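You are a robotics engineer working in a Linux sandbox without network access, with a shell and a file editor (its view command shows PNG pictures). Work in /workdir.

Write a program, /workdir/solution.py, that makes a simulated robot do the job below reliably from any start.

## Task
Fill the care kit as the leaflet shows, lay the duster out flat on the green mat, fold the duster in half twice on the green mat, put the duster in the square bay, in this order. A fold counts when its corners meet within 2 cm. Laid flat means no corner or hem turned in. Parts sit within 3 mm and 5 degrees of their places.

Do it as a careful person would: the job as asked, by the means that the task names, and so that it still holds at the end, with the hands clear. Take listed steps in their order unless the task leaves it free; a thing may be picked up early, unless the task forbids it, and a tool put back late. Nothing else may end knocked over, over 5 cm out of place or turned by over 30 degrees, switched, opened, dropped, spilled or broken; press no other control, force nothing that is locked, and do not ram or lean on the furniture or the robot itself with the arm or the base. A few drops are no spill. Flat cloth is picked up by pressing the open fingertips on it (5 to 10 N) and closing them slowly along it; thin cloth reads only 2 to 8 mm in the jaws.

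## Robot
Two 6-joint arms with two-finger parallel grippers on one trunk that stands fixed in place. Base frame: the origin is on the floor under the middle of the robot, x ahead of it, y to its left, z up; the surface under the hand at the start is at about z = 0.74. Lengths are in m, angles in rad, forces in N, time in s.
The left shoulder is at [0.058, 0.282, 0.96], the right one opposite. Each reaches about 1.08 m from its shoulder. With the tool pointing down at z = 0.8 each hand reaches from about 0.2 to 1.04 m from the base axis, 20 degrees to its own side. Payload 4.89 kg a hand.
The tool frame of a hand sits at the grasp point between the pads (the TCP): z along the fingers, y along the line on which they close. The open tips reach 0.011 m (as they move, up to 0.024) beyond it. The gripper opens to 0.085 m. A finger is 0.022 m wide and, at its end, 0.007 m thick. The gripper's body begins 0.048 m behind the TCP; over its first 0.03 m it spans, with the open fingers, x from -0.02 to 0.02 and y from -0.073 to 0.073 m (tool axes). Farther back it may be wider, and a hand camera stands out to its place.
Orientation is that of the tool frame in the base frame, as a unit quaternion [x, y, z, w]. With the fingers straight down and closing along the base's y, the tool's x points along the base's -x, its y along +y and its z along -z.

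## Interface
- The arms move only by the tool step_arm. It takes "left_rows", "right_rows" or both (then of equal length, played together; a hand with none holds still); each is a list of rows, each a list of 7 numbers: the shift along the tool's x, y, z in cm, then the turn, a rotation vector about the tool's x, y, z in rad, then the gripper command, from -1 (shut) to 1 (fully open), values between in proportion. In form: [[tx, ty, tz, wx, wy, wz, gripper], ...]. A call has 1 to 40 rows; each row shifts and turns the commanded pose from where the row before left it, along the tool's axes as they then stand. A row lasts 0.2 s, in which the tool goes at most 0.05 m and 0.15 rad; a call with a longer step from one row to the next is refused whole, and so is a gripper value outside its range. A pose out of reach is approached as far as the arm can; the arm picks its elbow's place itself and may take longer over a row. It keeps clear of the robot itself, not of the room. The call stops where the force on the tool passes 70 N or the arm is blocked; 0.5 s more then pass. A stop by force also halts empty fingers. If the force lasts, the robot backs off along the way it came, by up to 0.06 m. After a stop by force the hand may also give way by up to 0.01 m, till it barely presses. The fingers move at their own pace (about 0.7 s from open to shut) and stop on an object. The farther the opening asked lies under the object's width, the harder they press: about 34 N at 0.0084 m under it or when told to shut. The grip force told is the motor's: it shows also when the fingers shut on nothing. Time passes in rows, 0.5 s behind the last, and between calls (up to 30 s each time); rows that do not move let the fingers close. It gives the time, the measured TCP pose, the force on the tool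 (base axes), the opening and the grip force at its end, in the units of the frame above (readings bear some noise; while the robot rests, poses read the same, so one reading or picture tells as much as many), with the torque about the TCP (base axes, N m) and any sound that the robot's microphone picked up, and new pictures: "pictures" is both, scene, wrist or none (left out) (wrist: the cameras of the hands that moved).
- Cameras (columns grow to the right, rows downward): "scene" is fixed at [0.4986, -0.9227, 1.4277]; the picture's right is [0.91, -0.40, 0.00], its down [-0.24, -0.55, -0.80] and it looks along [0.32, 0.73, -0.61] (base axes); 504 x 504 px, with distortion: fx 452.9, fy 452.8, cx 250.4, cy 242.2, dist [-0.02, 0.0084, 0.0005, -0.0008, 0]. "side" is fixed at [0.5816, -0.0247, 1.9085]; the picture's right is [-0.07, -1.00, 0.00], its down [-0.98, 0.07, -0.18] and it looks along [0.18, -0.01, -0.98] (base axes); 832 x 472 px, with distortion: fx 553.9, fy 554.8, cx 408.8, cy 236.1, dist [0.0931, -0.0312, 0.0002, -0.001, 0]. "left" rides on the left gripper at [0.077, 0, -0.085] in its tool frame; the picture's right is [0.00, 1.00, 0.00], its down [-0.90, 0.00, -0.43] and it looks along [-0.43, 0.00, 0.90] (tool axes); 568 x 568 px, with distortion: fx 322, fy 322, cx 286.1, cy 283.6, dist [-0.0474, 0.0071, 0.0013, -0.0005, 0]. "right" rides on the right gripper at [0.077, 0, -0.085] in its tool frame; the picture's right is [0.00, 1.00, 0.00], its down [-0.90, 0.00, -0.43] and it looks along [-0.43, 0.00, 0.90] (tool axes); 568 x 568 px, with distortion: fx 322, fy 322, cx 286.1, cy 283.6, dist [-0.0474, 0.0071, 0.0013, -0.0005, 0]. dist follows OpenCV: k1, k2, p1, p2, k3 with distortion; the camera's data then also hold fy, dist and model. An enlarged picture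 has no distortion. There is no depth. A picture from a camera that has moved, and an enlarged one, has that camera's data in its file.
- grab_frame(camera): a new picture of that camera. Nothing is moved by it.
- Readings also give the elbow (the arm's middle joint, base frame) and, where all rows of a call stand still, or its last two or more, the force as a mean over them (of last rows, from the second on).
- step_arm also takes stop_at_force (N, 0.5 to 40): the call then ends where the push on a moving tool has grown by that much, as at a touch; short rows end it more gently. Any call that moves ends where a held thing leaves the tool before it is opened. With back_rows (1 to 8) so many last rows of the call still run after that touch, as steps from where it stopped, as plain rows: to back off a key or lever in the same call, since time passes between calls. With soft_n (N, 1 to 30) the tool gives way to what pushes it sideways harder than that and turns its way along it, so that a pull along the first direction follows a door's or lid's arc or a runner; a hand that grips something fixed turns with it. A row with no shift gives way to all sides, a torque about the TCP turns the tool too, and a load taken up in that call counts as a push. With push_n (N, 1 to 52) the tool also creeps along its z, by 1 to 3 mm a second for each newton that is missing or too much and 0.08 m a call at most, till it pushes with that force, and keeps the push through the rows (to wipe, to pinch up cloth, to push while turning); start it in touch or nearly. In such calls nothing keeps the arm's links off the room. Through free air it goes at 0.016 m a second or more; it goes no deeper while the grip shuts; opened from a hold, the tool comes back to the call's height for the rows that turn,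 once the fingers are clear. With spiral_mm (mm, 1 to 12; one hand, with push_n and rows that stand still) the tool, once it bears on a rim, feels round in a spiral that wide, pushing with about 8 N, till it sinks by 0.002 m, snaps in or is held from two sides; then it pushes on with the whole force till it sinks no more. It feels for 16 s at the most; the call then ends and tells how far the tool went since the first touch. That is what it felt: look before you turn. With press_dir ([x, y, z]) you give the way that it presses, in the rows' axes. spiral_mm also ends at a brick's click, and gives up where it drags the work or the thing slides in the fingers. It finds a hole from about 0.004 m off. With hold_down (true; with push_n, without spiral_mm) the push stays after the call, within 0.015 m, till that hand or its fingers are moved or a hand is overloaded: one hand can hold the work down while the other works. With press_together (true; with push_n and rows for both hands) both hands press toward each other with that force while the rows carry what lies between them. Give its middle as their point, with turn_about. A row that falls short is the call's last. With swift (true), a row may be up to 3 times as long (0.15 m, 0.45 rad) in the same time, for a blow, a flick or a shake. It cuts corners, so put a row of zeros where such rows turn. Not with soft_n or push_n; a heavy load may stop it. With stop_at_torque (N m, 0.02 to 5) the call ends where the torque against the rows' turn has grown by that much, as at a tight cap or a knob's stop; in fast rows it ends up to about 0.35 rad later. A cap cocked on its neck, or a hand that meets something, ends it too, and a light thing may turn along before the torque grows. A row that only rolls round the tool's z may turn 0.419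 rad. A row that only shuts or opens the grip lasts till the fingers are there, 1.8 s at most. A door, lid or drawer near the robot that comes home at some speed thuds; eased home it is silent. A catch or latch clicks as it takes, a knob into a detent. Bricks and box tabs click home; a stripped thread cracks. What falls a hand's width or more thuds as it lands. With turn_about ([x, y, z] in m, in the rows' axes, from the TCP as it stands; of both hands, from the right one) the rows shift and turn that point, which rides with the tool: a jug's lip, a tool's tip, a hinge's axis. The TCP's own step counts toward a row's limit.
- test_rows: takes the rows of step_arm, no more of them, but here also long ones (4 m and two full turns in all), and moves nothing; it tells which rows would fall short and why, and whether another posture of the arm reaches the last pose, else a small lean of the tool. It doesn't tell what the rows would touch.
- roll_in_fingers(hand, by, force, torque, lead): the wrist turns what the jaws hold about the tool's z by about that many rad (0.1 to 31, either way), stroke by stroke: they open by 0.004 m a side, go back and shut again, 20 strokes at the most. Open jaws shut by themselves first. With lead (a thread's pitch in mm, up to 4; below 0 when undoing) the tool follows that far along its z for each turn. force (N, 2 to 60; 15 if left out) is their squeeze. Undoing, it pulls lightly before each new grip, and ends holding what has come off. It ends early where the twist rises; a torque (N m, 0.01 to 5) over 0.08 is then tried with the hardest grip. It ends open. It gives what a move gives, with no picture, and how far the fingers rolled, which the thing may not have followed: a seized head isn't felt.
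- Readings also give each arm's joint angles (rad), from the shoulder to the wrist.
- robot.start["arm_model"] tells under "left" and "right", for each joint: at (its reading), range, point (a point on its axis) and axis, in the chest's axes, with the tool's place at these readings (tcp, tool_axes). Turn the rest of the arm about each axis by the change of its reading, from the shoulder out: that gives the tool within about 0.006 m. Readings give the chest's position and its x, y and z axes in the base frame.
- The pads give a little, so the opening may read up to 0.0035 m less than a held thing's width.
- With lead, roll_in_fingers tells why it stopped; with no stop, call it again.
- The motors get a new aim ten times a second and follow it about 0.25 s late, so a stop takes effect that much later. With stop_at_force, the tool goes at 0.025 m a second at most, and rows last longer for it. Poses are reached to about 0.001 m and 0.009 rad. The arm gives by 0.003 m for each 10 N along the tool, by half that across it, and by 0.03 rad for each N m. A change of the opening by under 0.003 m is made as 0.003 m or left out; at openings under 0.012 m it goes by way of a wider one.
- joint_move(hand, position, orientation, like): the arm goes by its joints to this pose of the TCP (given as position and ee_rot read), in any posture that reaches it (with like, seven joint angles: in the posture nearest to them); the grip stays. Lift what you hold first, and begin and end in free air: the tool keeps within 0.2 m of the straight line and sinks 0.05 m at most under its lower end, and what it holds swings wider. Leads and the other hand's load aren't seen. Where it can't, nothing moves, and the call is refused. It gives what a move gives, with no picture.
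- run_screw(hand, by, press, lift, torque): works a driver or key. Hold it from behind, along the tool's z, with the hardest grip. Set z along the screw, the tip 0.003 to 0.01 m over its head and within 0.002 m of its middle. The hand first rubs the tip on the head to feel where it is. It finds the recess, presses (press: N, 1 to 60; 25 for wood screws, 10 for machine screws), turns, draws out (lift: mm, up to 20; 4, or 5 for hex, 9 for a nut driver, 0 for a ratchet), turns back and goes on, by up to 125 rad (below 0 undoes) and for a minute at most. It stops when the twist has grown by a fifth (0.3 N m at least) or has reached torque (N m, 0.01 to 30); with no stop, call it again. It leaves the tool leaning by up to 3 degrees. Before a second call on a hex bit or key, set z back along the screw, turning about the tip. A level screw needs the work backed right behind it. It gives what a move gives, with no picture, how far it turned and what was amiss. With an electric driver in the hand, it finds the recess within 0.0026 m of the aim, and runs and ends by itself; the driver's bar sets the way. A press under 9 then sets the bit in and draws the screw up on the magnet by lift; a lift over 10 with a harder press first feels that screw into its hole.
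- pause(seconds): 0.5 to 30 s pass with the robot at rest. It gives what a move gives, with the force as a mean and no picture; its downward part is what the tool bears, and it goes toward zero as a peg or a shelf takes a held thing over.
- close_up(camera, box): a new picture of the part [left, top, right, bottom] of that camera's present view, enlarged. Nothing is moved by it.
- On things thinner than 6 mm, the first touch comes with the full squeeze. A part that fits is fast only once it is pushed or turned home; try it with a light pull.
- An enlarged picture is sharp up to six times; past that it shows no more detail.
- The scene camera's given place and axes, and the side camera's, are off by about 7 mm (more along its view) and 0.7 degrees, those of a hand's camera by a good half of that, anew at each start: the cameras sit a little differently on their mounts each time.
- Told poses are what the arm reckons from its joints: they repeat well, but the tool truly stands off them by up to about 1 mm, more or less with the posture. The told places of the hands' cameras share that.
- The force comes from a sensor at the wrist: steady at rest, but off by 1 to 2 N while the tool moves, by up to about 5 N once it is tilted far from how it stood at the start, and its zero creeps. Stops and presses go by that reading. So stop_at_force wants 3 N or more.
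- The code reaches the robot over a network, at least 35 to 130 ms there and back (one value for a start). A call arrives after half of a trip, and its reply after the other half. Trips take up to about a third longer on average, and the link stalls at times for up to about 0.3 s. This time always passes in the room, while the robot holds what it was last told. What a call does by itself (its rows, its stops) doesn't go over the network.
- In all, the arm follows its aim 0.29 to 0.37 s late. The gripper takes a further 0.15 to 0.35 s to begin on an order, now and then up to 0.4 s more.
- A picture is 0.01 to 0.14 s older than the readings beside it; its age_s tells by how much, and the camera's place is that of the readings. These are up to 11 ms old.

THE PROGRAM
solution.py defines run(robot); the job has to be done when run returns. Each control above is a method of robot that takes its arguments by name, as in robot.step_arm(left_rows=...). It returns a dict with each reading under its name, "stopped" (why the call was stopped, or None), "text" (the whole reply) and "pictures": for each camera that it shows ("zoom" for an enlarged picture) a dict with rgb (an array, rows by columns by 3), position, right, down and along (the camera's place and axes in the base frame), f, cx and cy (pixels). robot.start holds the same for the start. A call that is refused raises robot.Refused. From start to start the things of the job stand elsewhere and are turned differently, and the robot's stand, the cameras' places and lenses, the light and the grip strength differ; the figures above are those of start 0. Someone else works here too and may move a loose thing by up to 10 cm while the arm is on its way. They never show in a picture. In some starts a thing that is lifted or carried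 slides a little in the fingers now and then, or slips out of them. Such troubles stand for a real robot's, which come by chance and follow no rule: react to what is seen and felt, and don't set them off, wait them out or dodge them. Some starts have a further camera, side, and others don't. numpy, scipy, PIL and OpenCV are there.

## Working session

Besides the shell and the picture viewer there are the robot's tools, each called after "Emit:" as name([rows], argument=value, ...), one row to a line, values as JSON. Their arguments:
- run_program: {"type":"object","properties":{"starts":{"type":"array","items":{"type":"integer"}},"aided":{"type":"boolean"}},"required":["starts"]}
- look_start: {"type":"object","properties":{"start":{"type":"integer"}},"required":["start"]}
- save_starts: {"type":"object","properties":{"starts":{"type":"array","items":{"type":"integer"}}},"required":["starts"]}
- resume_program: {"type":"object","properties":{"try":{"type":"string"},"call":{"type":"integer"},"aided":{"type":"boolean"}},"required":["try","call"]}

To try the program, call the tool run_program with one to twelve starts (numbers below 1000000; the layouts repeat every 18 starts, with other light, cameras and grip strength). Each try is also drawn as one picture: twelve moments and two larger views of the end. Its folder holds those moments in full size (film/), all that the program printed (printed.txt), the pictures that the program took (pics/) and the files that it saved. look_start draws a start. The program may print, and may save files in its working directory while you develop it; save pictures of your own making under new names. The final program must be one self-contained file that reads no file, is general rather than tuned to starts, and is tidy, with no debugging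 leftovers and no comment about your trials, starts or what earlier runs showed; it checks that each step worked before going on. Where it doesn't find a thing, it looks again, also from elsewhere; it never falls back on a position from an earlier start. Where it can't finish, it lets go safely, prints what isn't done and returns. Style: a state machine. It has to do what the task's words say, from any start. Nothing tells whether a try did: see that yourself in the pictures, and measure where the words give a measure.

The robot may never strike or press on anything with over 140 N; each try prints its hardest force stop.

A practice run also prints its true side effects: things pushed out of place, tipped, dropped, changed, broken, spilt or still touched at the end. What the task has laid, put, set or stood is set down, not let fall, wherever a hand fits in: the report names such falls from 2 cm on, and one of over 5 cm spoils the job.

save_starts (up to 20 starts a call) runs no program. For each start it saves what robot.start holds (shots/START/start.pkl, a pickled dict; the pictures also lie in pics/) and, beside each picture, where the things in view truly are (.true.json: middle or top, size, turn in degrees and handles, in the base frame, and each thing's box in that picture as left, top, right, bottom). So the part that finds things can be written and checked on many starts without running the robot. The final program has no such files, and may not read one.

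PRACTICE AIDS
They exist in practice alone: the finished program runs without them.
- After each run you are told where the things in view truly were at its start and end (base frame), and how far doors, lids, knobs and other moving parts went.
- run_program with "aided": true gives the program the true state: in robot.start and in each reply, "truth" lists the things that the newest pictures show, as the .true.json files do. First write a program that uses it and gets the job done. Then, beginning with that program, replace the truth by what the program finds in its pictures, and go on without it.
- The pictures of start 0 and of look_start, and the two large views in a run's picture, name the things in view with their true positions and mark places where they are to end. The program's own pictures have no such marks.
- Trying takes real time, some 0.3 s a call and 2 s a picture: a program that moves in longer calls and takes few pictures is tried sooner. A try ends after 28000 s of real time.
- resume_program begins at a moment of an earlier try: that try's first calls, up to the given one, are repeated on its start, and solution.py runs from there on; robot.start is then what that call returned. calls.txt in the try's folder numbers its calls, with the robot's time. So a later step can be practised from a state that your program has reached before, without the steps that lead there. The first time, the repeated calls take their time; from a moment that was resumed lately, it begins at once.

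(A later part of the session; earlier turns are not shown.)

View /workdir/dev/side0.png

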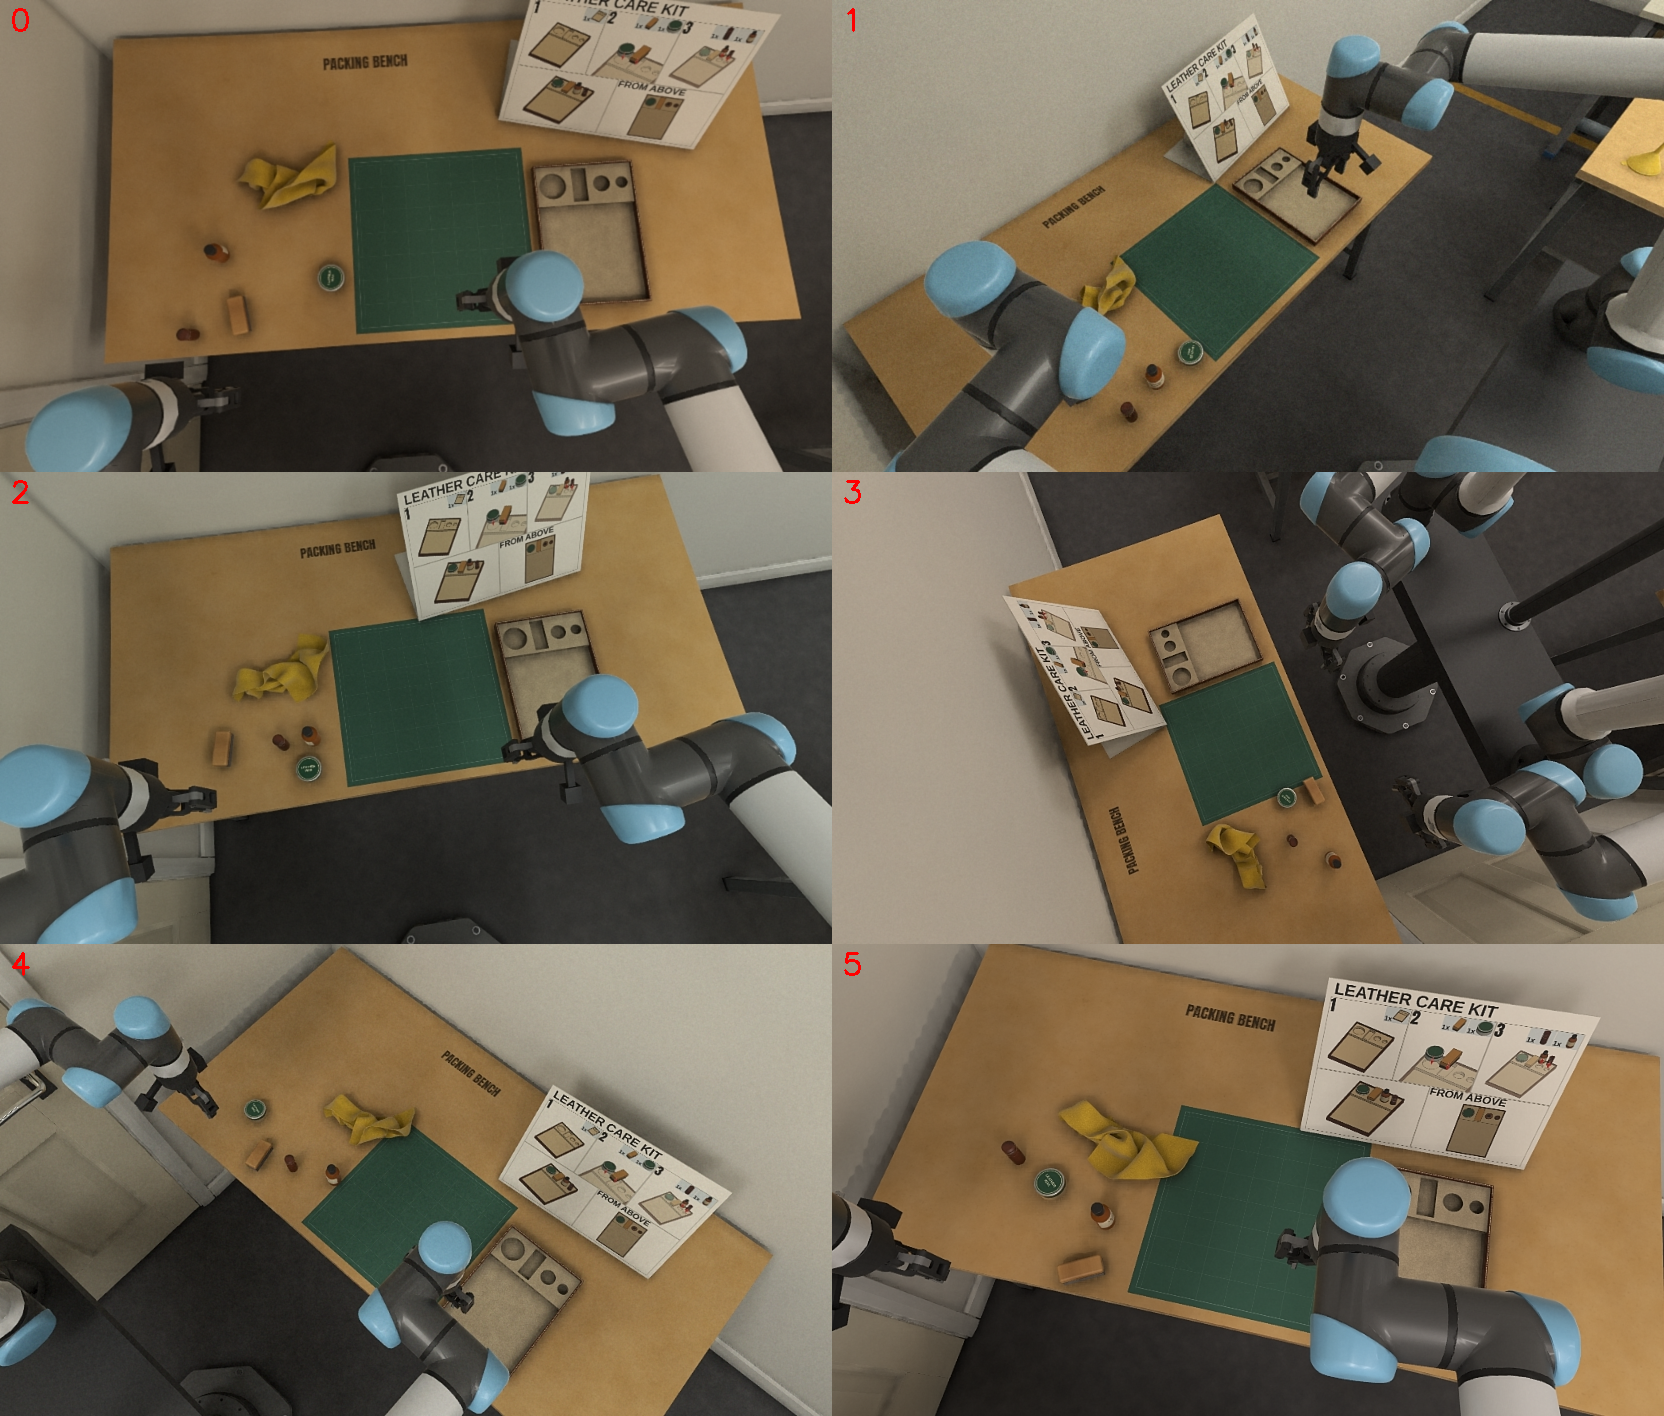

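View /workdir/dev/side1.png

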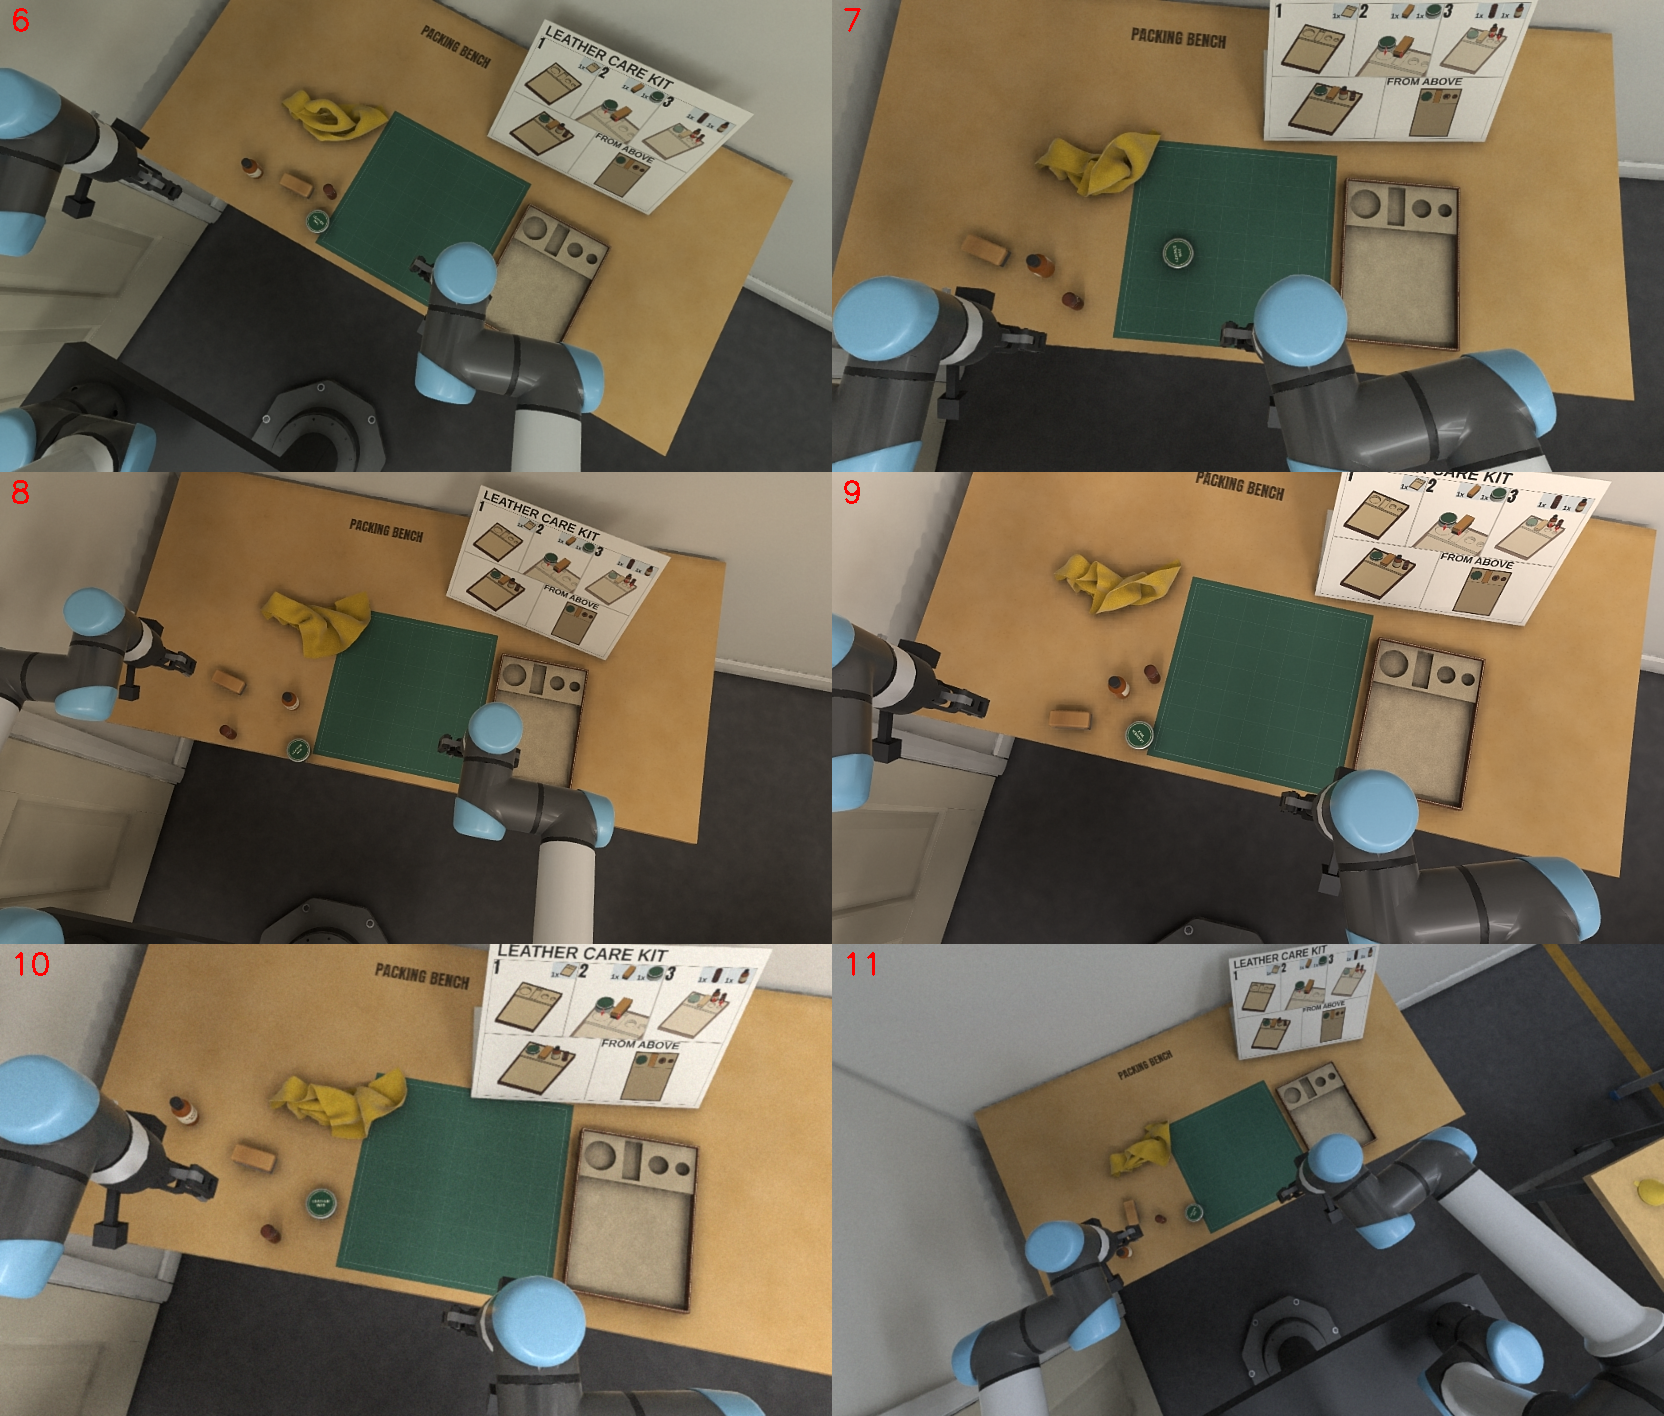

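View /workdir/dev/side2.png

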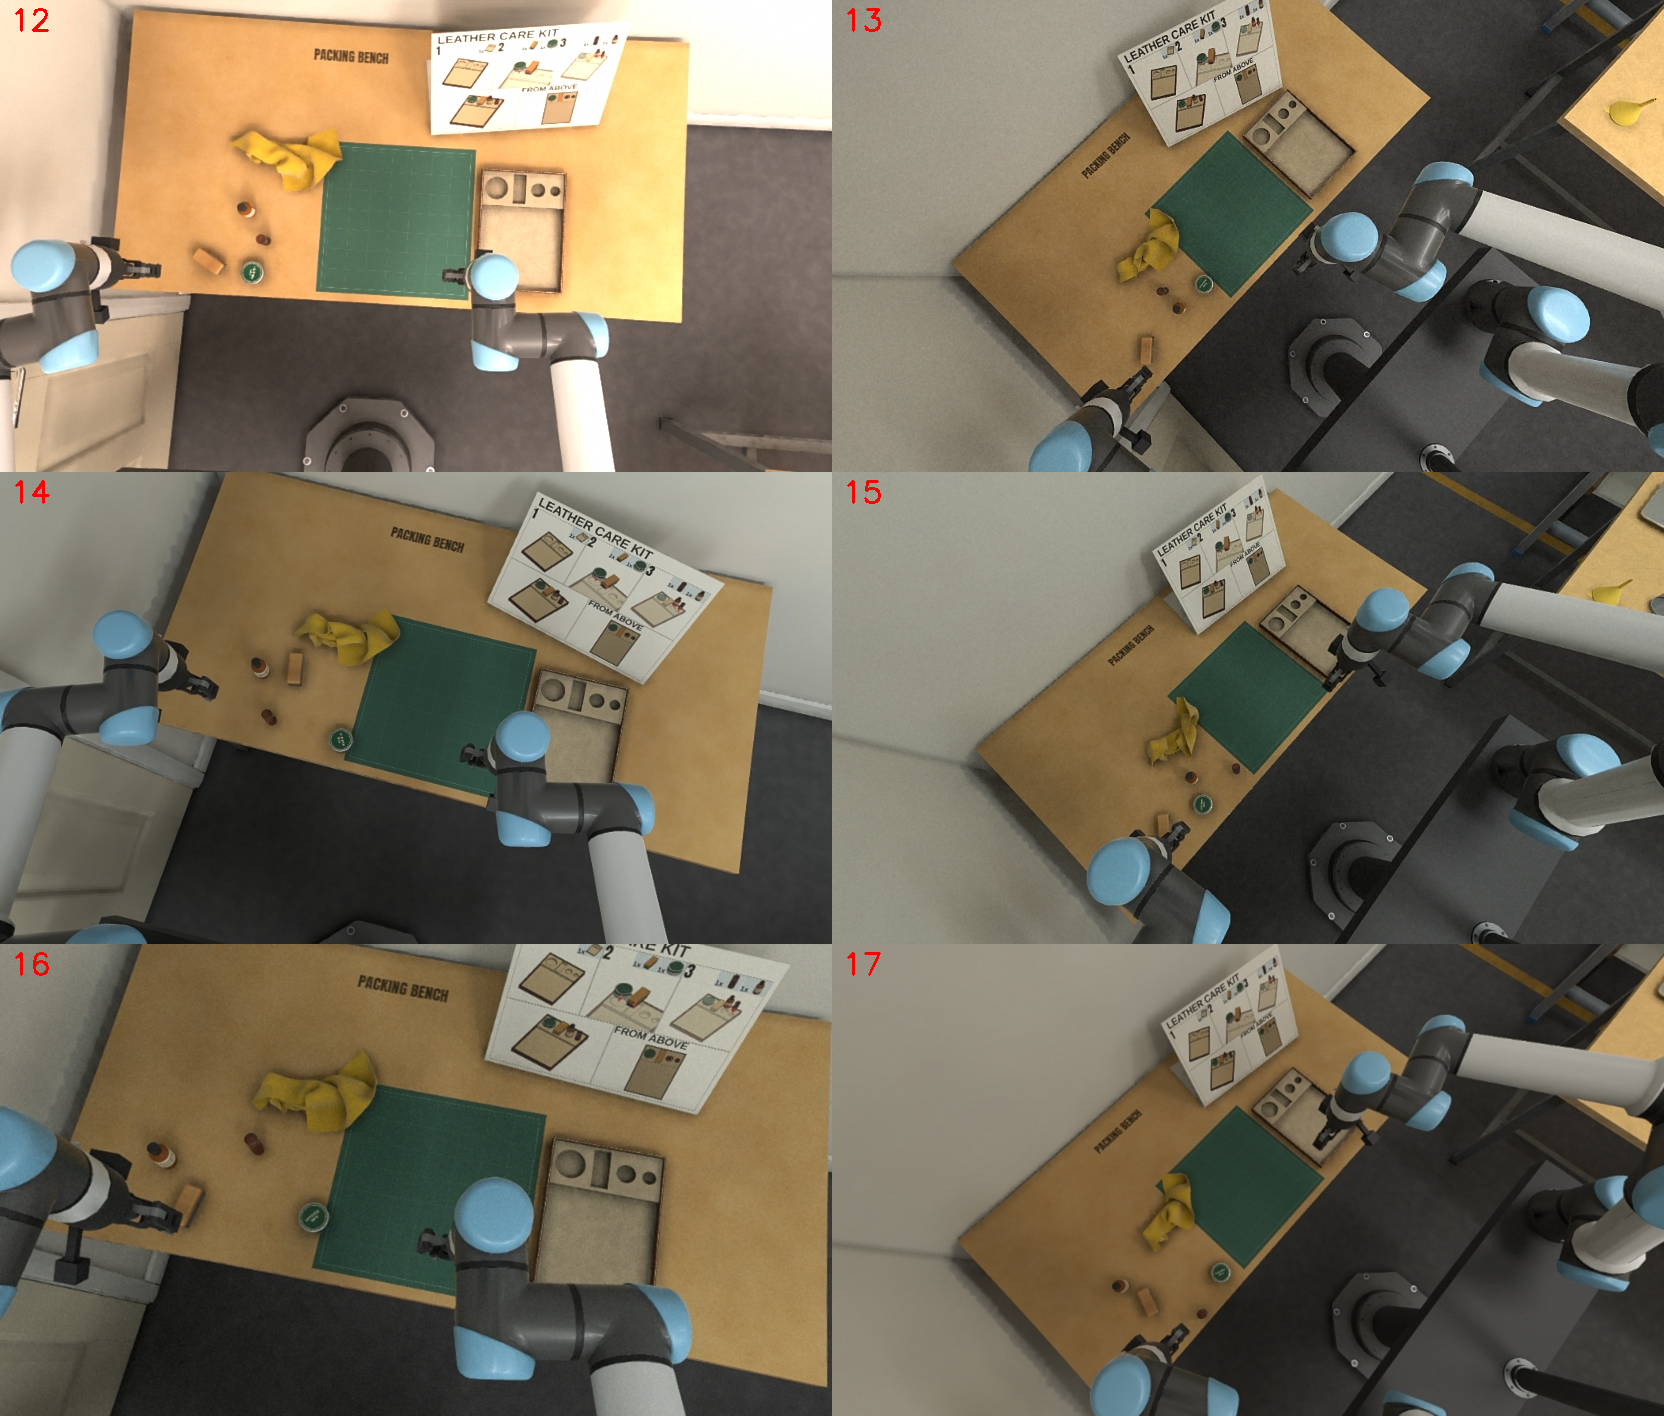

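```bash
cd /workdir && cat > dev/base.py <<'EOF'
import time, pickle, os
import numpy as np, cv2
from scipy.spatial.transform import Rotation as Rot

def down(yaw=0.0, pitch=0.0):
    """tool pointing down, turned by yaw about z; pitch>0 leans the fingers away from the robot"""
    return Rot.from_euler('z', yaw) * Rot.from_euler('y', -pitch) * Rot.from_quat([0, 1, 0, 0])

class Rig:
    def __init__(s, robot):
        s.r = robot; s.last = robot.start
        s.p = {h: np.array(robot.start[h + '_position']) for h in ('left', 'right')}
        s.R = {h: Rot.from_quat(robot.start[h + '_ee_rot']) for h in ('left', 'right')}
        s.g = {'left': 1.0, 'right': 1.0}
    def rows(s, h, p, R, g, n):
        out = []; p0, R0 = s.p[h], s.R[h]
        rv = (R0.inv() * R).as_rotvec(); pc, Rc = p0, R0
        for i in range(1, n + 1):
            pn = p0 + (p - p0) * i / n; Rn = R0 * Rot.from_rotvec(rv * i / n)
            out.append([*map(float, Rc.inv().apply(pn - pc) * 100), *map(float, (Rc.inv() * Rn).as_rotvec()), float(g)])
            pc, Rc = pn, Rn
        return out
    def go(s, left=None, right=None, step=0.045, nmin=1, **kw):
        T = {h: t for h, t in (('left', left), ('right', right)) if t is not None}
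        n = nmin
        for h, t in list(T.items()):
            p = np.array(t[0], float) if t[0] is not None else s.p[h]
            R = t[1] if len(t) > 1 and t[1] is not None else s.R[h]
            g = t[2] if len(t) > 2 else s.g[h]
            T[h] = (p, R, g)
            n = max(n, int(np.ceil(np.linalg.norm(p - s.p[h]) / step)), int(np.ceil((s.R[h].inv() * R).magnitude() / 0.14)))
        a = {h + '_rows': s.rows(h, *T[h], n) for h in T}
        r = s.r.step_arm(**a, **kw); s.last = r
        for h in T:
            s.p[h], s.R[h], s.g[h] = T[h]
            if r['stopped'] or np.linalg.norm(np.array(r[h + '_position']) - s.p[h]) > 0.004 or 'push_n' in kw:
                s.p[h] = np.array(r[h + '_position']); s.R[h] = Rot.from_quat(r[h + '_ee_rot'])
        return r
EOF
cat dev/base.py > solution.py; cat >> solution.py <<'EOF'
def run(robot):
    print(os.getcwd(), os.listdir('.'), os.path.exists('/workdir/dev/base.py'))
    g = Rig(robot)
    print(robot.start.get('truth'))
    t=time.time()
    r = g.go(right=([0.75, -0.40, 1.0], down(0, 0.6)), pictures='both')
    print(r['text'], time.time()-t)
    r = robot.close_up(camera='right', box=[100,100,468,468]); print(r['text'], {k:v for k,v in r['pictures']['zoom'].items() if k!='rgb'}, r['pictures']['zoom']['rgb'].shape)
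    r = robot.close_up(camera='side', box=[490,0,790,160]); print(r['text'], r['pictures']['zoom']['rgb'].shape)
    r = robot.close_up(camera='scene', box=[340,140,504,410]); print(r['text'], r['pictures']['zoom']['rgb'].shape)
    r = g.go(right=([0.88, -0.42, 0.90], down(0, 0)), left=([0.74,0.3,0.93], down()), pictures='wrist')
    print(r['text'], time.time()-t)
    r = g.go(left=([0.93,0.2,0.93], down()), pictures='wrist')
    print(r['text'], time.time()-t)
    r = robot.close_up(camera='left', box=[100,50,468,418])
    r = robot.grab_frame(camera='side')
    print(r['text'], time.time()-t)
EOF
```

```text
(no output)
```

Emit:
run_program(starts=[0], aided=true)

```text
start 0: the program ran to its end; ended at 6 s after 8 calls; force stops 0; side effects: none; picture: runs/002_start0/film.png
truly, at the start (base frame, m): wax tin middle [0.717, 0.124, 0.753], turned -7.0 degrees; horsehair brush middle [0.655, 0.313, 0.756], turned 100.0 degrees; balm bottle middle [0.783, 0.352, 0.779], turned 119.0 degrees; edge slicker middle [0.623, 0.407, 0.771], turned -7.0 degrees; duster middle [0.932, 0.204, 0.762], its own corners [[0.94, 0.323, 0.745], [0.909, 0.206, 0.741], [1.024, 0.117, 0.741], [0.875, 0.274, 0.76]], 20% lying open; green mat top [0.79, -0.11, 0.74], turned -90.0 degrees; square bay top [0.738, -0.42, 0.745], turned -90.0 degrees; care kit tray middle [0.78, -0.42, 0.751], turned -90.0 degrees
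truly, at the end (base frame, m): wax tin middle [0.717, 0.124, 0.753], turned -7.0 degrees; horsehair brush middle [0.655, 0.313, 0.756], turned 100.0 degrees; balm bottle middle [0.783, 0.352, 0.779], turned 119.0 degrees; edge slicker middle [0.623, 0.407, 0.771], turned -7.0 degrees; duster middle [0.932, 0.204, 0.762], its own corners [[0.94, 0.323, 0.745], [0.909, 0.206, 0.741], [1.024, 0.117, 0.741], [0.875, 0.274, 0.76]], 20% lying open; green mat top [0.79, -0.11, 0.74], turned -90.0 degrees; square bay top [0.738, -0.42, 0.745], turned -90.0 degrees; care kit tray middle [0.78, -0.42, 0.751], turned -90.0 degrees; care kit leaflet middle [1.089, -0.482, 0.873], turned -103.0 degrees
truly, parts that move: door lever turns from 0 (shut) to 40 (open) degrees: -0 at the start, -0 to -0 on the way, -0 at the end
ripper_width: 0.0852
right_grasp_force: 0.1
right_joint angles: [-0.208, 0.309, 0.0, 1.857, 2.754, 1.454, -0.178]
right_elbow: [0.1879, -0.4401, 1.365]
right joints allow a turn about the tool's z of: [3.142, -2.793]
chest position: [0.0002, 0.0, 0.9599]
chest axes: [[1.0, -0.0001, -0.0001], [0.0001, 1.0, 0.0001], [0.0001, -0.0001, 1.0]] 4.005271911621094
1.50 times; it has an f, cx and cy of its own {'position': array([ 0.639 , -0.4011,  1.0268]), 'right': array([-0.0051,  1.    , -0.0057]), 'down': array([0.5031, 0.0075, 0.8642]), 'along': array([ 0.8642,  0.0016, -0.5031]), 'f': 481.5, 'cx': 286.9, 'cy': 284.1, 'age_s': 0.042} (568, 568, 3)
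2.88 times; it has an f, cx and cy of its own (474, 832, 3)
1.85 times; it has an f, cx and cy of its own (504, 504, 3)
clock: 4.0
left_position: [0.7396, 0.2994, 0.9301]
left_ee_rot: [0.0, 1.0, 0.0, -0.002]
left_wrist_force: [0.3, -0.3, 1.2]
left_ft_torque: [0.04, 0.03, -0.01]
left_gripper_width: 0.0852
left_grasp_force: 0.1
left_joint angles: [-0.019, 0.536, 0.0, 1.435, 1.969, 1.571, -0.021]
left_elbow: [0.277, 0.417, 1.3251]
right_position: [0.8796, -0.4192, 0.9009]
right_ee_rot: [0.001, 1.0, 0.0, 0.0]
right_wrist_force: [-0.2, -0.2, 0.2]
right_ft_torque: [0.03, -0.04, 0.0]
right_gripper_width: 0.0852
right_grasp_force: 0.1
right_joint angles: [-0.162, 0.878, 0.0, 0.922, 1.799, 1.571, -0.162]
right_elbow: [0.3841, -0.4661, 1.2322]
left joints allow a turn about the tool's z of: [2.967, -2.967]
right joints allow a turn about the tool's z of: [3.142, -2.793]
chest position: [0.0001, 0.0002, 0.9599]
chest axes: [[1.0, 0.0, 0.0], [0.0, 1.0, -0.0001], [0.0, 0.0001, 1.0]] 11.17846941947937
clock: 5.9
left_position: [0.9299, 0.1995, 0.9299]
left_ee_rot: [0.001, 1.0, 0.0, 0.0]
left_wrist_force: [-0.2, -0.2, 0.4]
left_ft_torque: [0.02, -0.03, 0.0]
left_gripper_width: 0.0852
left_grasp_force: 0.1
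left_joint angles: [0.099, 1.244, 0.0, 0.131, 1.377, 1.571, 0.098]
left_elbow: [0.46, 0.373, 1.0961]
right_position: [0.88, -0.4196, 0.9004]
right_ee_rot: [0.001, 1.0, 0.0, 0.001]
right_wrist_force: [0.1, -0.3, 0.1]
right_ft_torque: [0.05, 0.0, 0.01]
right_gripper_width: 0.0852
right_grasp_force: 0.1
right_joint angles: [-0.164, 0.878, 0.0, 0.923, 1.801, 1.571, -0.162]
right_elbow: [0.3841, -0.4661, 1.2322]
left joints allow a turn about the tool's z of: [3.142, -2.967]
chest position: [0.0003, 0.0001, 0.9599]
chest axes: [[1.0, -0.0001, -0.0002], [0.0001, 1.0, 0.0], [0.0002, 0.0, 1.0]] 16.409129858016968
taken 19.015215396881104
```

```bash
cd /workdir; ls -R runs/002_start0; head -c 2500 runs/002_start0/printed.txt; cat runs/002_start0/calls.txt
```

```text
runs/002_start0:
calls.txt
film
film.png
pics
printed.txt
solution.py

runs/002_start0/film:
00_0s.png
01_0s.png
02_0s.png
03_2s.png
04_2s.png
05_2s.png
06_2s.png
07_2s.png
08_2s.png
09_6s.png
10_6s.png
11_6s.png

runs/002_start0/pics:
000_left.json
000_left.png
000_right.json
000_right.png
000_scene.json
000_scene.png
000_side.json
000_side.png
001_right.json
001_right.png
001_scene.json
001_scene.png
002_zoom.json
002_zoom.png
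003_zoom.json
003_zoom.png
004_zoom.json
004_zoom.png
005_left.json
005_left.png
005_right.json
005_right.png
006_left.json
006_left.png
007_zoom.json
007_zoom.png
008_side.json
008_side.png
/workdir/runs/002_start0 ['.link', 'solution.py', 'printed.txt', 'pics'] True
[{'name': 'wax tin', 'centre': [0.717, 0.124, 0.753], 'size': [0.055, 0.055, 0.026], 'yaw': -7.0, 'tilt': 0, 'foot_top_z': [0.74, 0.766]}, {'name': 'horsehair brush', 'centre': [0.655, 0.313, 0.756], 'size': [0.032, 0.076, 0.032], 'yaw': 100.0, 'tilt': 0, 'foot_top_z': [0.74, 0.772]}, {'name': 'balm bottle', 'centre': [0.783, 0.352, 0.779], 'size': [0.034, 0.034, 0.078], 'yaw': 119.0, 'tilt': 0, 'foot_top_z': [0.74, 0.818]}, {'name': 'edge slicker', 'centre': [0.623, 0.407, 0.771], 'size': [0.024, 0.024, 0.062], 'yaw': -7.0, 'tilt': 0, 'foot_top_z': [0.74, 0.802]}, {'name': 'duster', 'centre': [0.932, 0.204, 0.762], 'corners': [[0.94, 0.323, 0.745], [0.868, 0.265, 0.768], [0.92, 0.109, 0.756], [1.024, 0.117, 0.741]], 'top_z': 0.82, 'own_corners': [[0.94, 0.323, 0.745], [0.909, 0.206, 0.741], [1.024, 0.117, 0.741], [0.875, 0.274, 0.76]], 'lies_open': 0.2}, {'name': 'green mat', 'top': [0.79, -0.11, 0.74], 'size': [0.38, 0.38], 'yaw': -90.0}, {'name': 'square bay', 'top': [0.738, -0.42, 0.745], 'size': [0.2, 0.205], 'yaw': -90.0}, {'name': 'care kit tray', 'centre': [0.78, -0.42, 0.751], 'size': [0.21, 0.3, 0.022], 'yaw': -90.0, 'tilt': 0, 'foot_top_z': [0.74, 0.762]}]
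clock: 1.9
left_position: [0.5241, 0.2781, 1.0814]
left_ee_rot: [0.0, 1.0, 0.0, 0.0]
left_wrist_force: [0.3, -0.8, 1.1]
left_ft_torque: [0.12, 0.04, 0.0]
left_gripper_width: 0.0852
left_grasp_force: 0.1
left_joint angles: [0.016, -0.049, 0.0, 1.777, 1.728, 1.571, 0.016]
left_elbow: [0.0389, 0.4129, 1.384]
right_position: [0.7495, -0.3999, 1.0005]
right_ee_rot: [-0.003, 0.956, -0.001, 0.294]
right_wrist_force: [-1.4, 0.5, 0.1]
right_ft_torque: [-0.09, -0.16, 0.0]
right_gripper_width: 0.0852
right_grasp_force: 0.1
right_joint angles: [-0.208, 0.309, 0.0, 1.857, 2.754, 1.454, -0.178]
right_elbow: [0.1879, -0.4401, 1.365]
right joints allow a turn about the tool's z of: [3.142, -2.793]
chest position: [0.0002, 0.0, 0.9599]
chest axes: [[1.0, -0.0001, -0.0001], [0.0001, 1.0, 0.0001], [0.0001, -0.0001, 1.0]] 4.005271911621094
1.50 times; it has an f, cx and cy of its own {'position': array([ 0.639 , -0.4011,  1.0268]), 'right': array([-0.0051,  1.    , -0.0057]), 'down': array([0.5031, 0.0075, 0.8642]), 'along': array([ 0.8642,  0.0016, -0.5031]), 'f': 481.5, 'cx': 286.9, 'cy': 284.1, 'age_s': 0.042} (568, 568, 3)
2.88 times; it has an f, cx and cy of its own (474, 832, 3)
1.85 times; it has an f, cx and cy of its own (5041 1.9 s step_arm
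2 2.0 s close_up
3 2.0 s close_up
4 2.1 s close_up
5 4.0 s step_arm
6 5.9 s step_arm
7 6.0 s close_up
8 6.0 s grab_frame
```

View /workdir/runs/002_start0/pics/003_zoom.png

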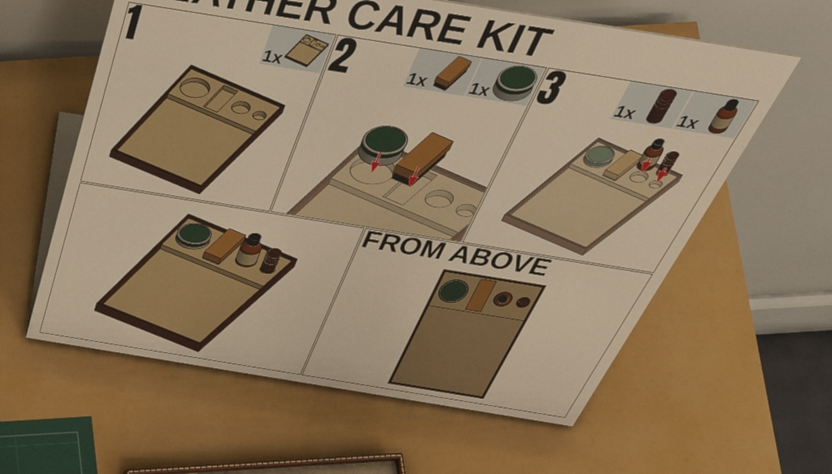

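View /workdir/runs/002_start0/pics/002_zoom.png

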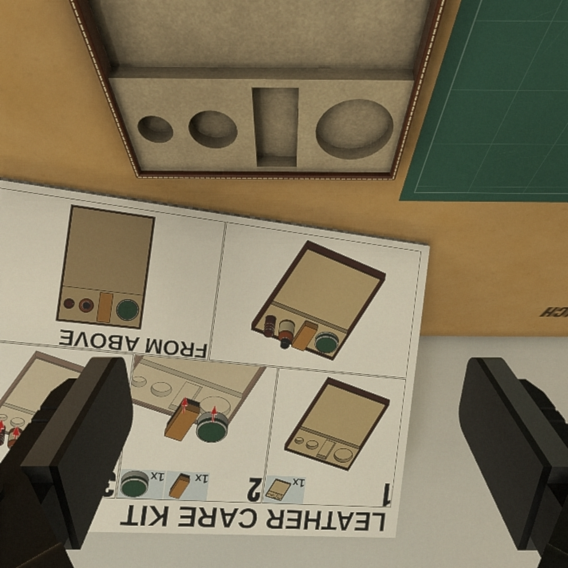

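View /workdir/runs/002_start0/pics/005_right.png

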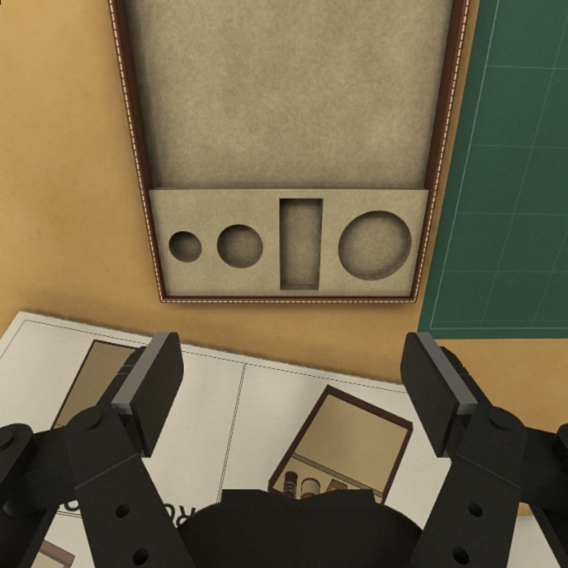

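View /workdir/runs/002_start0/pics/005_left.png

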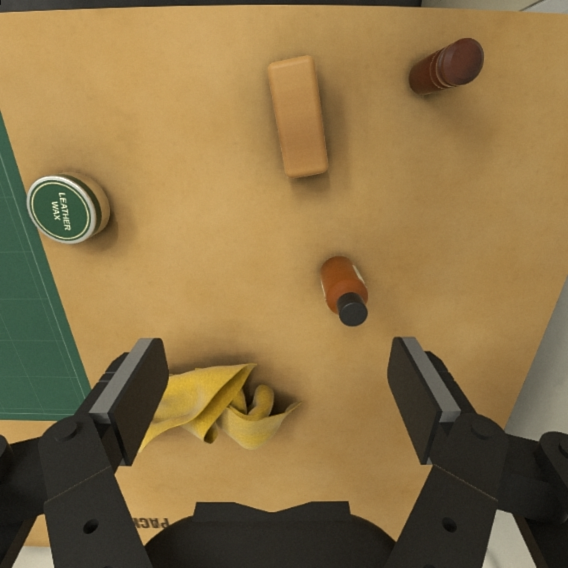

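View /workdir/runs/002_start0/pics/007_zoom.png

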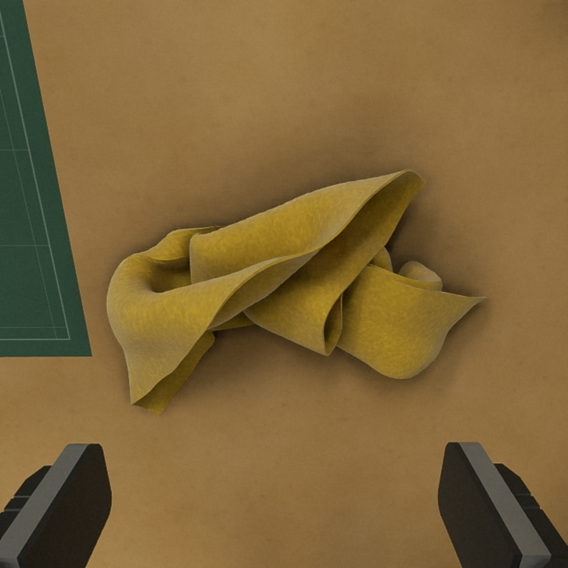

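View /workdir/runs/002_start0/film.png

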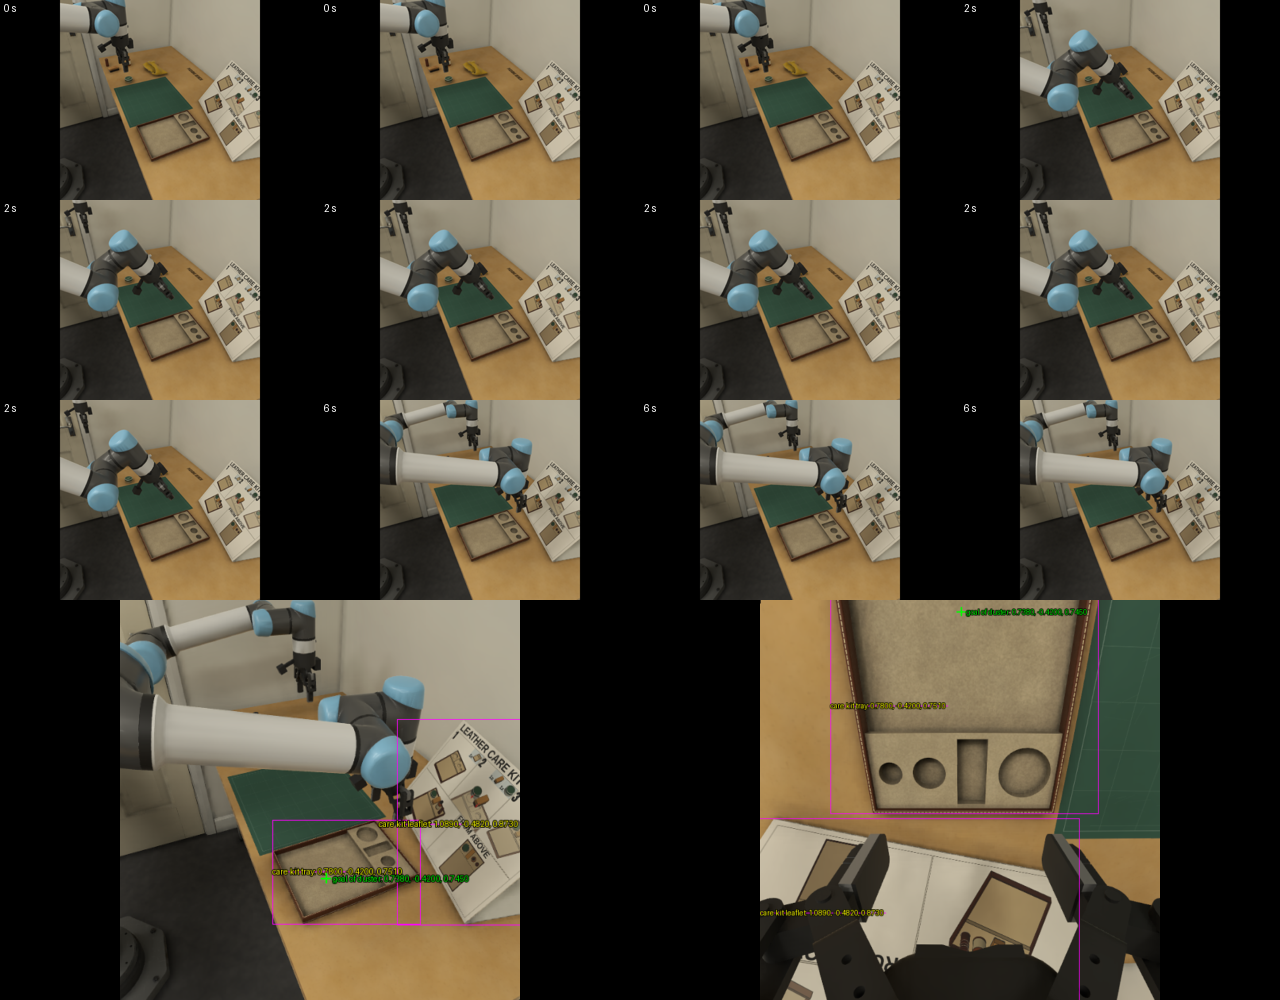

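```bash
cd /workdir && cat > dev/mont.py <<'EOF'
import sys, cv2, numpy as np, glob, os
# usage: mont.py out cols height files...
out, cols, H = sys.argv[1], int(sys.argv[2]), int(sys.argv[3])
ims=[]
for f in sys.argv[4:]:
    im=cv2.imread(f)
    if im is None: continue
    im=cv2.resize(im,(int(im.shape[1]*H/im.shape[0]),H),interpolation=cv2.INTER_AREA)
    lab=os.path.basename(f)[:-4]
    cv2.putText(im,lab,(4,14),0,0.45,(0,0,0),3); cv2.putText(im,lab,(4,14),0,0.45,(255,255,255),1)
    ims.append(im)
rows=[np.hstack(ims[i:i+cols]) for i in range(0,len(ims),cols)]
W=max(r.shape[1] for r in rows)
cv2.imwrite(out,np.vstack([np.pad(r,((0,0),(0,W-r.shape[1]),(0,0))) for r in rows]))
EOF
cat >> dev/base.py <<'EOF'

def thing(r, name):
    for t in r.get('truth') or []:
        if t['name'] == name: return t
def brief(r, tag=''):
    d = thing(r, 'duster')
    print(tag, 't=%.1f' % r['clock'], 'stop', r['stopped'], *[(h[0], r[h + '_position'], r[h + '_wrist_force'], r[h + '_gripper_width']) for h in ('left', 'right')], (d['own_corners'], d['lies_open'], d['top_z']) if d else '', 'real %.0f' % (time.time() - T0))
T0 = time.time()
def frame(z, y):
    z = np.array(z, float); z /= np.linalg.norm(z); y = np.array(y, float); y -= z * (y @ z); y /= np.linalg.norm(y)
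    return Rot.from_matrix(np.c_[np.cross(y, z), y, z])
EOF
cat > solution.py <<'EOF'
import sys; sys.path.insert(0,'/workdir/dev')
from base import *
def run(robot):
    g = Rig(robot)
    r = g.go(left=([0.935, 0.305, 0.86], down(np.pi/2), 0.2)); brief(r,'over')
    r = g.go(left=([0.935, 0.305, 0.79], down(np.pi/2), 0.2), pictures='wrist'); brief(r,'over')
    r = g.go(left=([0.935, 0.305, 0.745],), step=0.005, stop_at_force=5); brief(r,'touch')
    rows=[[0,0,0,0,0,0,float(a)] for a in np.linspace(0.2,-1,10)]+[[0,0,0,0,0,0,-1]]*3
    r = robot.step_arm(left_rows=rows, push_n=6, pictures='wrist'); brief(r,'pinch'); print(r['text'])
    g.p['left']=np.array(r['left_position']); g.g['left']=-1
    r = g.go(left=([0.88, 0.25, 0.95],), step=0.03, pictures='both'); brief(r,'lift')
    r = g.go(left=([0.72, 0.1, 1.22],down(0)), right=([0.7,-0.3,1.0], frame([0,1,-0.45],[-1,0,0])), step=0.03, pictures='both'); brief(r,'lift')
    r = g.go(left=(None,down(1.0)),right=(None,), pictures='wrist'); brief(r,'turn')
    r = g.go(left=(None,down(-1.0)),right=(None,), pictures='wrist'); brief(r,'turn')
EOF
```

```text
(no output)
```

Emit:
run_program(starts=[0], aided=true)

```text
start 0: the program ran to its end; ended at 23 s after 8 calls; force stops 0; side effects: care cloth is still touched; picture: runs/003_start0/film.png
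truly, at the start (base frame, m): wax tin middle [0.717, 0.124, 0.753], turned -7.0 degrees; horsehair brush middle [0.655, 0.313, 0.756], turned 100.0 degrees; balm bottle middle [0.783, 0.352, 0.779], turned 119.0 degrees; edge slicker middle [0.623, 0.407, 0.771], turned -7.0 degrees; duster middle [0.932, 0.204, 0.762], its own corners [[0.94, 0.323, 0.745], [0.909, 0.206, 0.741], [1.024, 0.117, 0.741], [0.875, 0.274, 0.76]], 20% lying open; green mat top [0.79, -0.11, 0.74], turned -90.0 degrees; square bay top [0.738, -0.42, 0.745], turned -90.0 degrees; care kit tray middle [0.78, -0.42, 0.751], turned -90.0 degrees
truly, at the end (base frame, m): wax tin middle [0.717, 0.124, 0.753], turned -7.0 degrees; horsehair brush middle [0.655, 0.313, 0.756], turned 100.0 degrees; balm bottle middle [0.783, 0.352, 0.779], turned 119.0 degrees; edge slicker middle [0.623, 0.407, 0.771], turned -7.0 degrees; duster middle [0.706, 0.124, 1.028], its own corners [[0.73, 0.083, 1.198], [0.713, 0.137, 0.941], [0.643, 0.143, 0.902], [0.776, 0.055, 0.989]], 12% lying open; green mat top [0.79, -0.11, 0.74], turned -90.0 degrees; square bay top [0.738, -0.42, 0.745], turned -90.0 degrees; care kit tray middle [0.78, -0.42, 0.751], turned -90.0 degrees
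n the tool changed by as much as was asked; the commanded pose now lies on the row's line, as far along as the tool got ('l', [0.9356, 0.3046, 0.7626], [-0.6, -0.9, 2.7], 0.0512) ('r', [0.6328, -0.1743, 1.0297], [0.3, 0.2, 0.0], 0.0852) ([[0.938, 0.321, 0.741], [0.91, 0.207, 0.741], [1.024, 0.117, 0.741], [0.877, 0.275, 0.76]], 0.19, 0.82) real 16
pinch t=11.3 stop None ('l', [0.9359, 0.3047, 0.766], [0.7, -1.0, 5.4], 0.0016) ('r', [0.6327, -0.1743, 1.0298], [0.1, -0.1, 0.0], 0.0852) ([[0.936, 0.322, 0.747], [0.91, 0.207, 0.741], [1.024, 0.117, 0.741], [0.867, 0.271, 0.744]], 0.19, 0.814) real 41
clock: 11.3
left_position: [0.9359, 0.3047, 0.766]
left_ee_rot: [-0.706, 0.708, -0.001, 0.001]
left_wrist_force: [0.7, -1.0, 5.4]
left_mean force: [0.71, -0.58, 6.24]
left_ft_torque: [0.02, -0.07, -0.01]
left_gripper_width: 0.0016
left_grasp_force: 33.7
left_joint angles: [-0.021, 1.197, 0.0, 0.651, 1.852, 1.571, 1.545]
left_elbow: [0.4561, 0.4218, 1.1149]
right_position: [0.6327, -0.1743, 1.0298]
right_ee_rot: [0.0, 1.0, 0.001, 0.0]
right_wrist_force: [0.1, -0.1, 0.0]
right_mean force: [0.04, -0.03, 0.01]
right_ft_torque: [-0.01, -0.01, 0.0]
right_gripper_width: 0.0852
right_grasp_force: 0.0
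right_joint angles: [0.188, 0.305, 0.0, 1.506, 1.812, 1.569, 0.188]
right_elbow: [0.1839, -0.3889, 1.365]
left joints allow a turn about the tool's z of: [4.538, -1.396]
chest position: [0.0, 0.0, 0.9599]
chest axes: [[1.0, 0.0, 0.0002], [0.0, 1.0, 0.0001], [-0.0002, -0.0001, 1.0]]
lift t=13.4 stop None ('l', [0.8802, 0.2497, 0.9461], [0.0, -0.5, 0.2], 0.0016) ('r', [0.6329, -0.1743, 1.0297], [0.2, -0.5, 0.3], 0.0852) ([[0.88, 0.267, 0.928], [0.912, 0.211, 0.741], [0.944, 0.179, 0.759], [0.843, 0.267, 0.741]], 0.23, 0.953) real 55
lift t=17.0 stop None ('l', [0.7209, 0.0982, 1.2163], [0.6, -0.8, 0.1], 0.0016) ('r', [0.7003, -0.3001, 0.9996], [-0.6, 0.4, -2.0], 0.0852) ([[0.739, 0.099, 1.198], [0.69, 0.106, 0.946], [0.635, 0.048, 0.914], [0.773, 0.139, 0.991]], 0.13, 1.22) real 74
turn t=19.3 stop None ('l', [0.7209, 0.0985, 1.2166], [0.0, -1.0, -0.3], 0.0016) ('r', [0.7, -0.3, 1.0001], [-0.5, 0.6, -1.4], 0.0852) ([[0.731, 0.113, 1.198], [0.7, 0.072, 0.943], [0.72, -0.001, 0.91], [0.718, 0.165, 0.989]], 0.13, 1.219) real 86
turn t=23.0 stop None ('l', [0.7209, 0.0978, 1.2165], [-0.2, -1.1, 0.3], 0.0016) ('r', [0.6999, -0.3001, 1.0002], [-0.2, 0.4, -1.7], 0.0852) ([[0.73, 0.084, 1.198], [0.713, 0.137, 0.941], [0.642, 0.142, 0.902], [0.777, 0.055, 0.989]], 0.12, 1.219) real 105
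```

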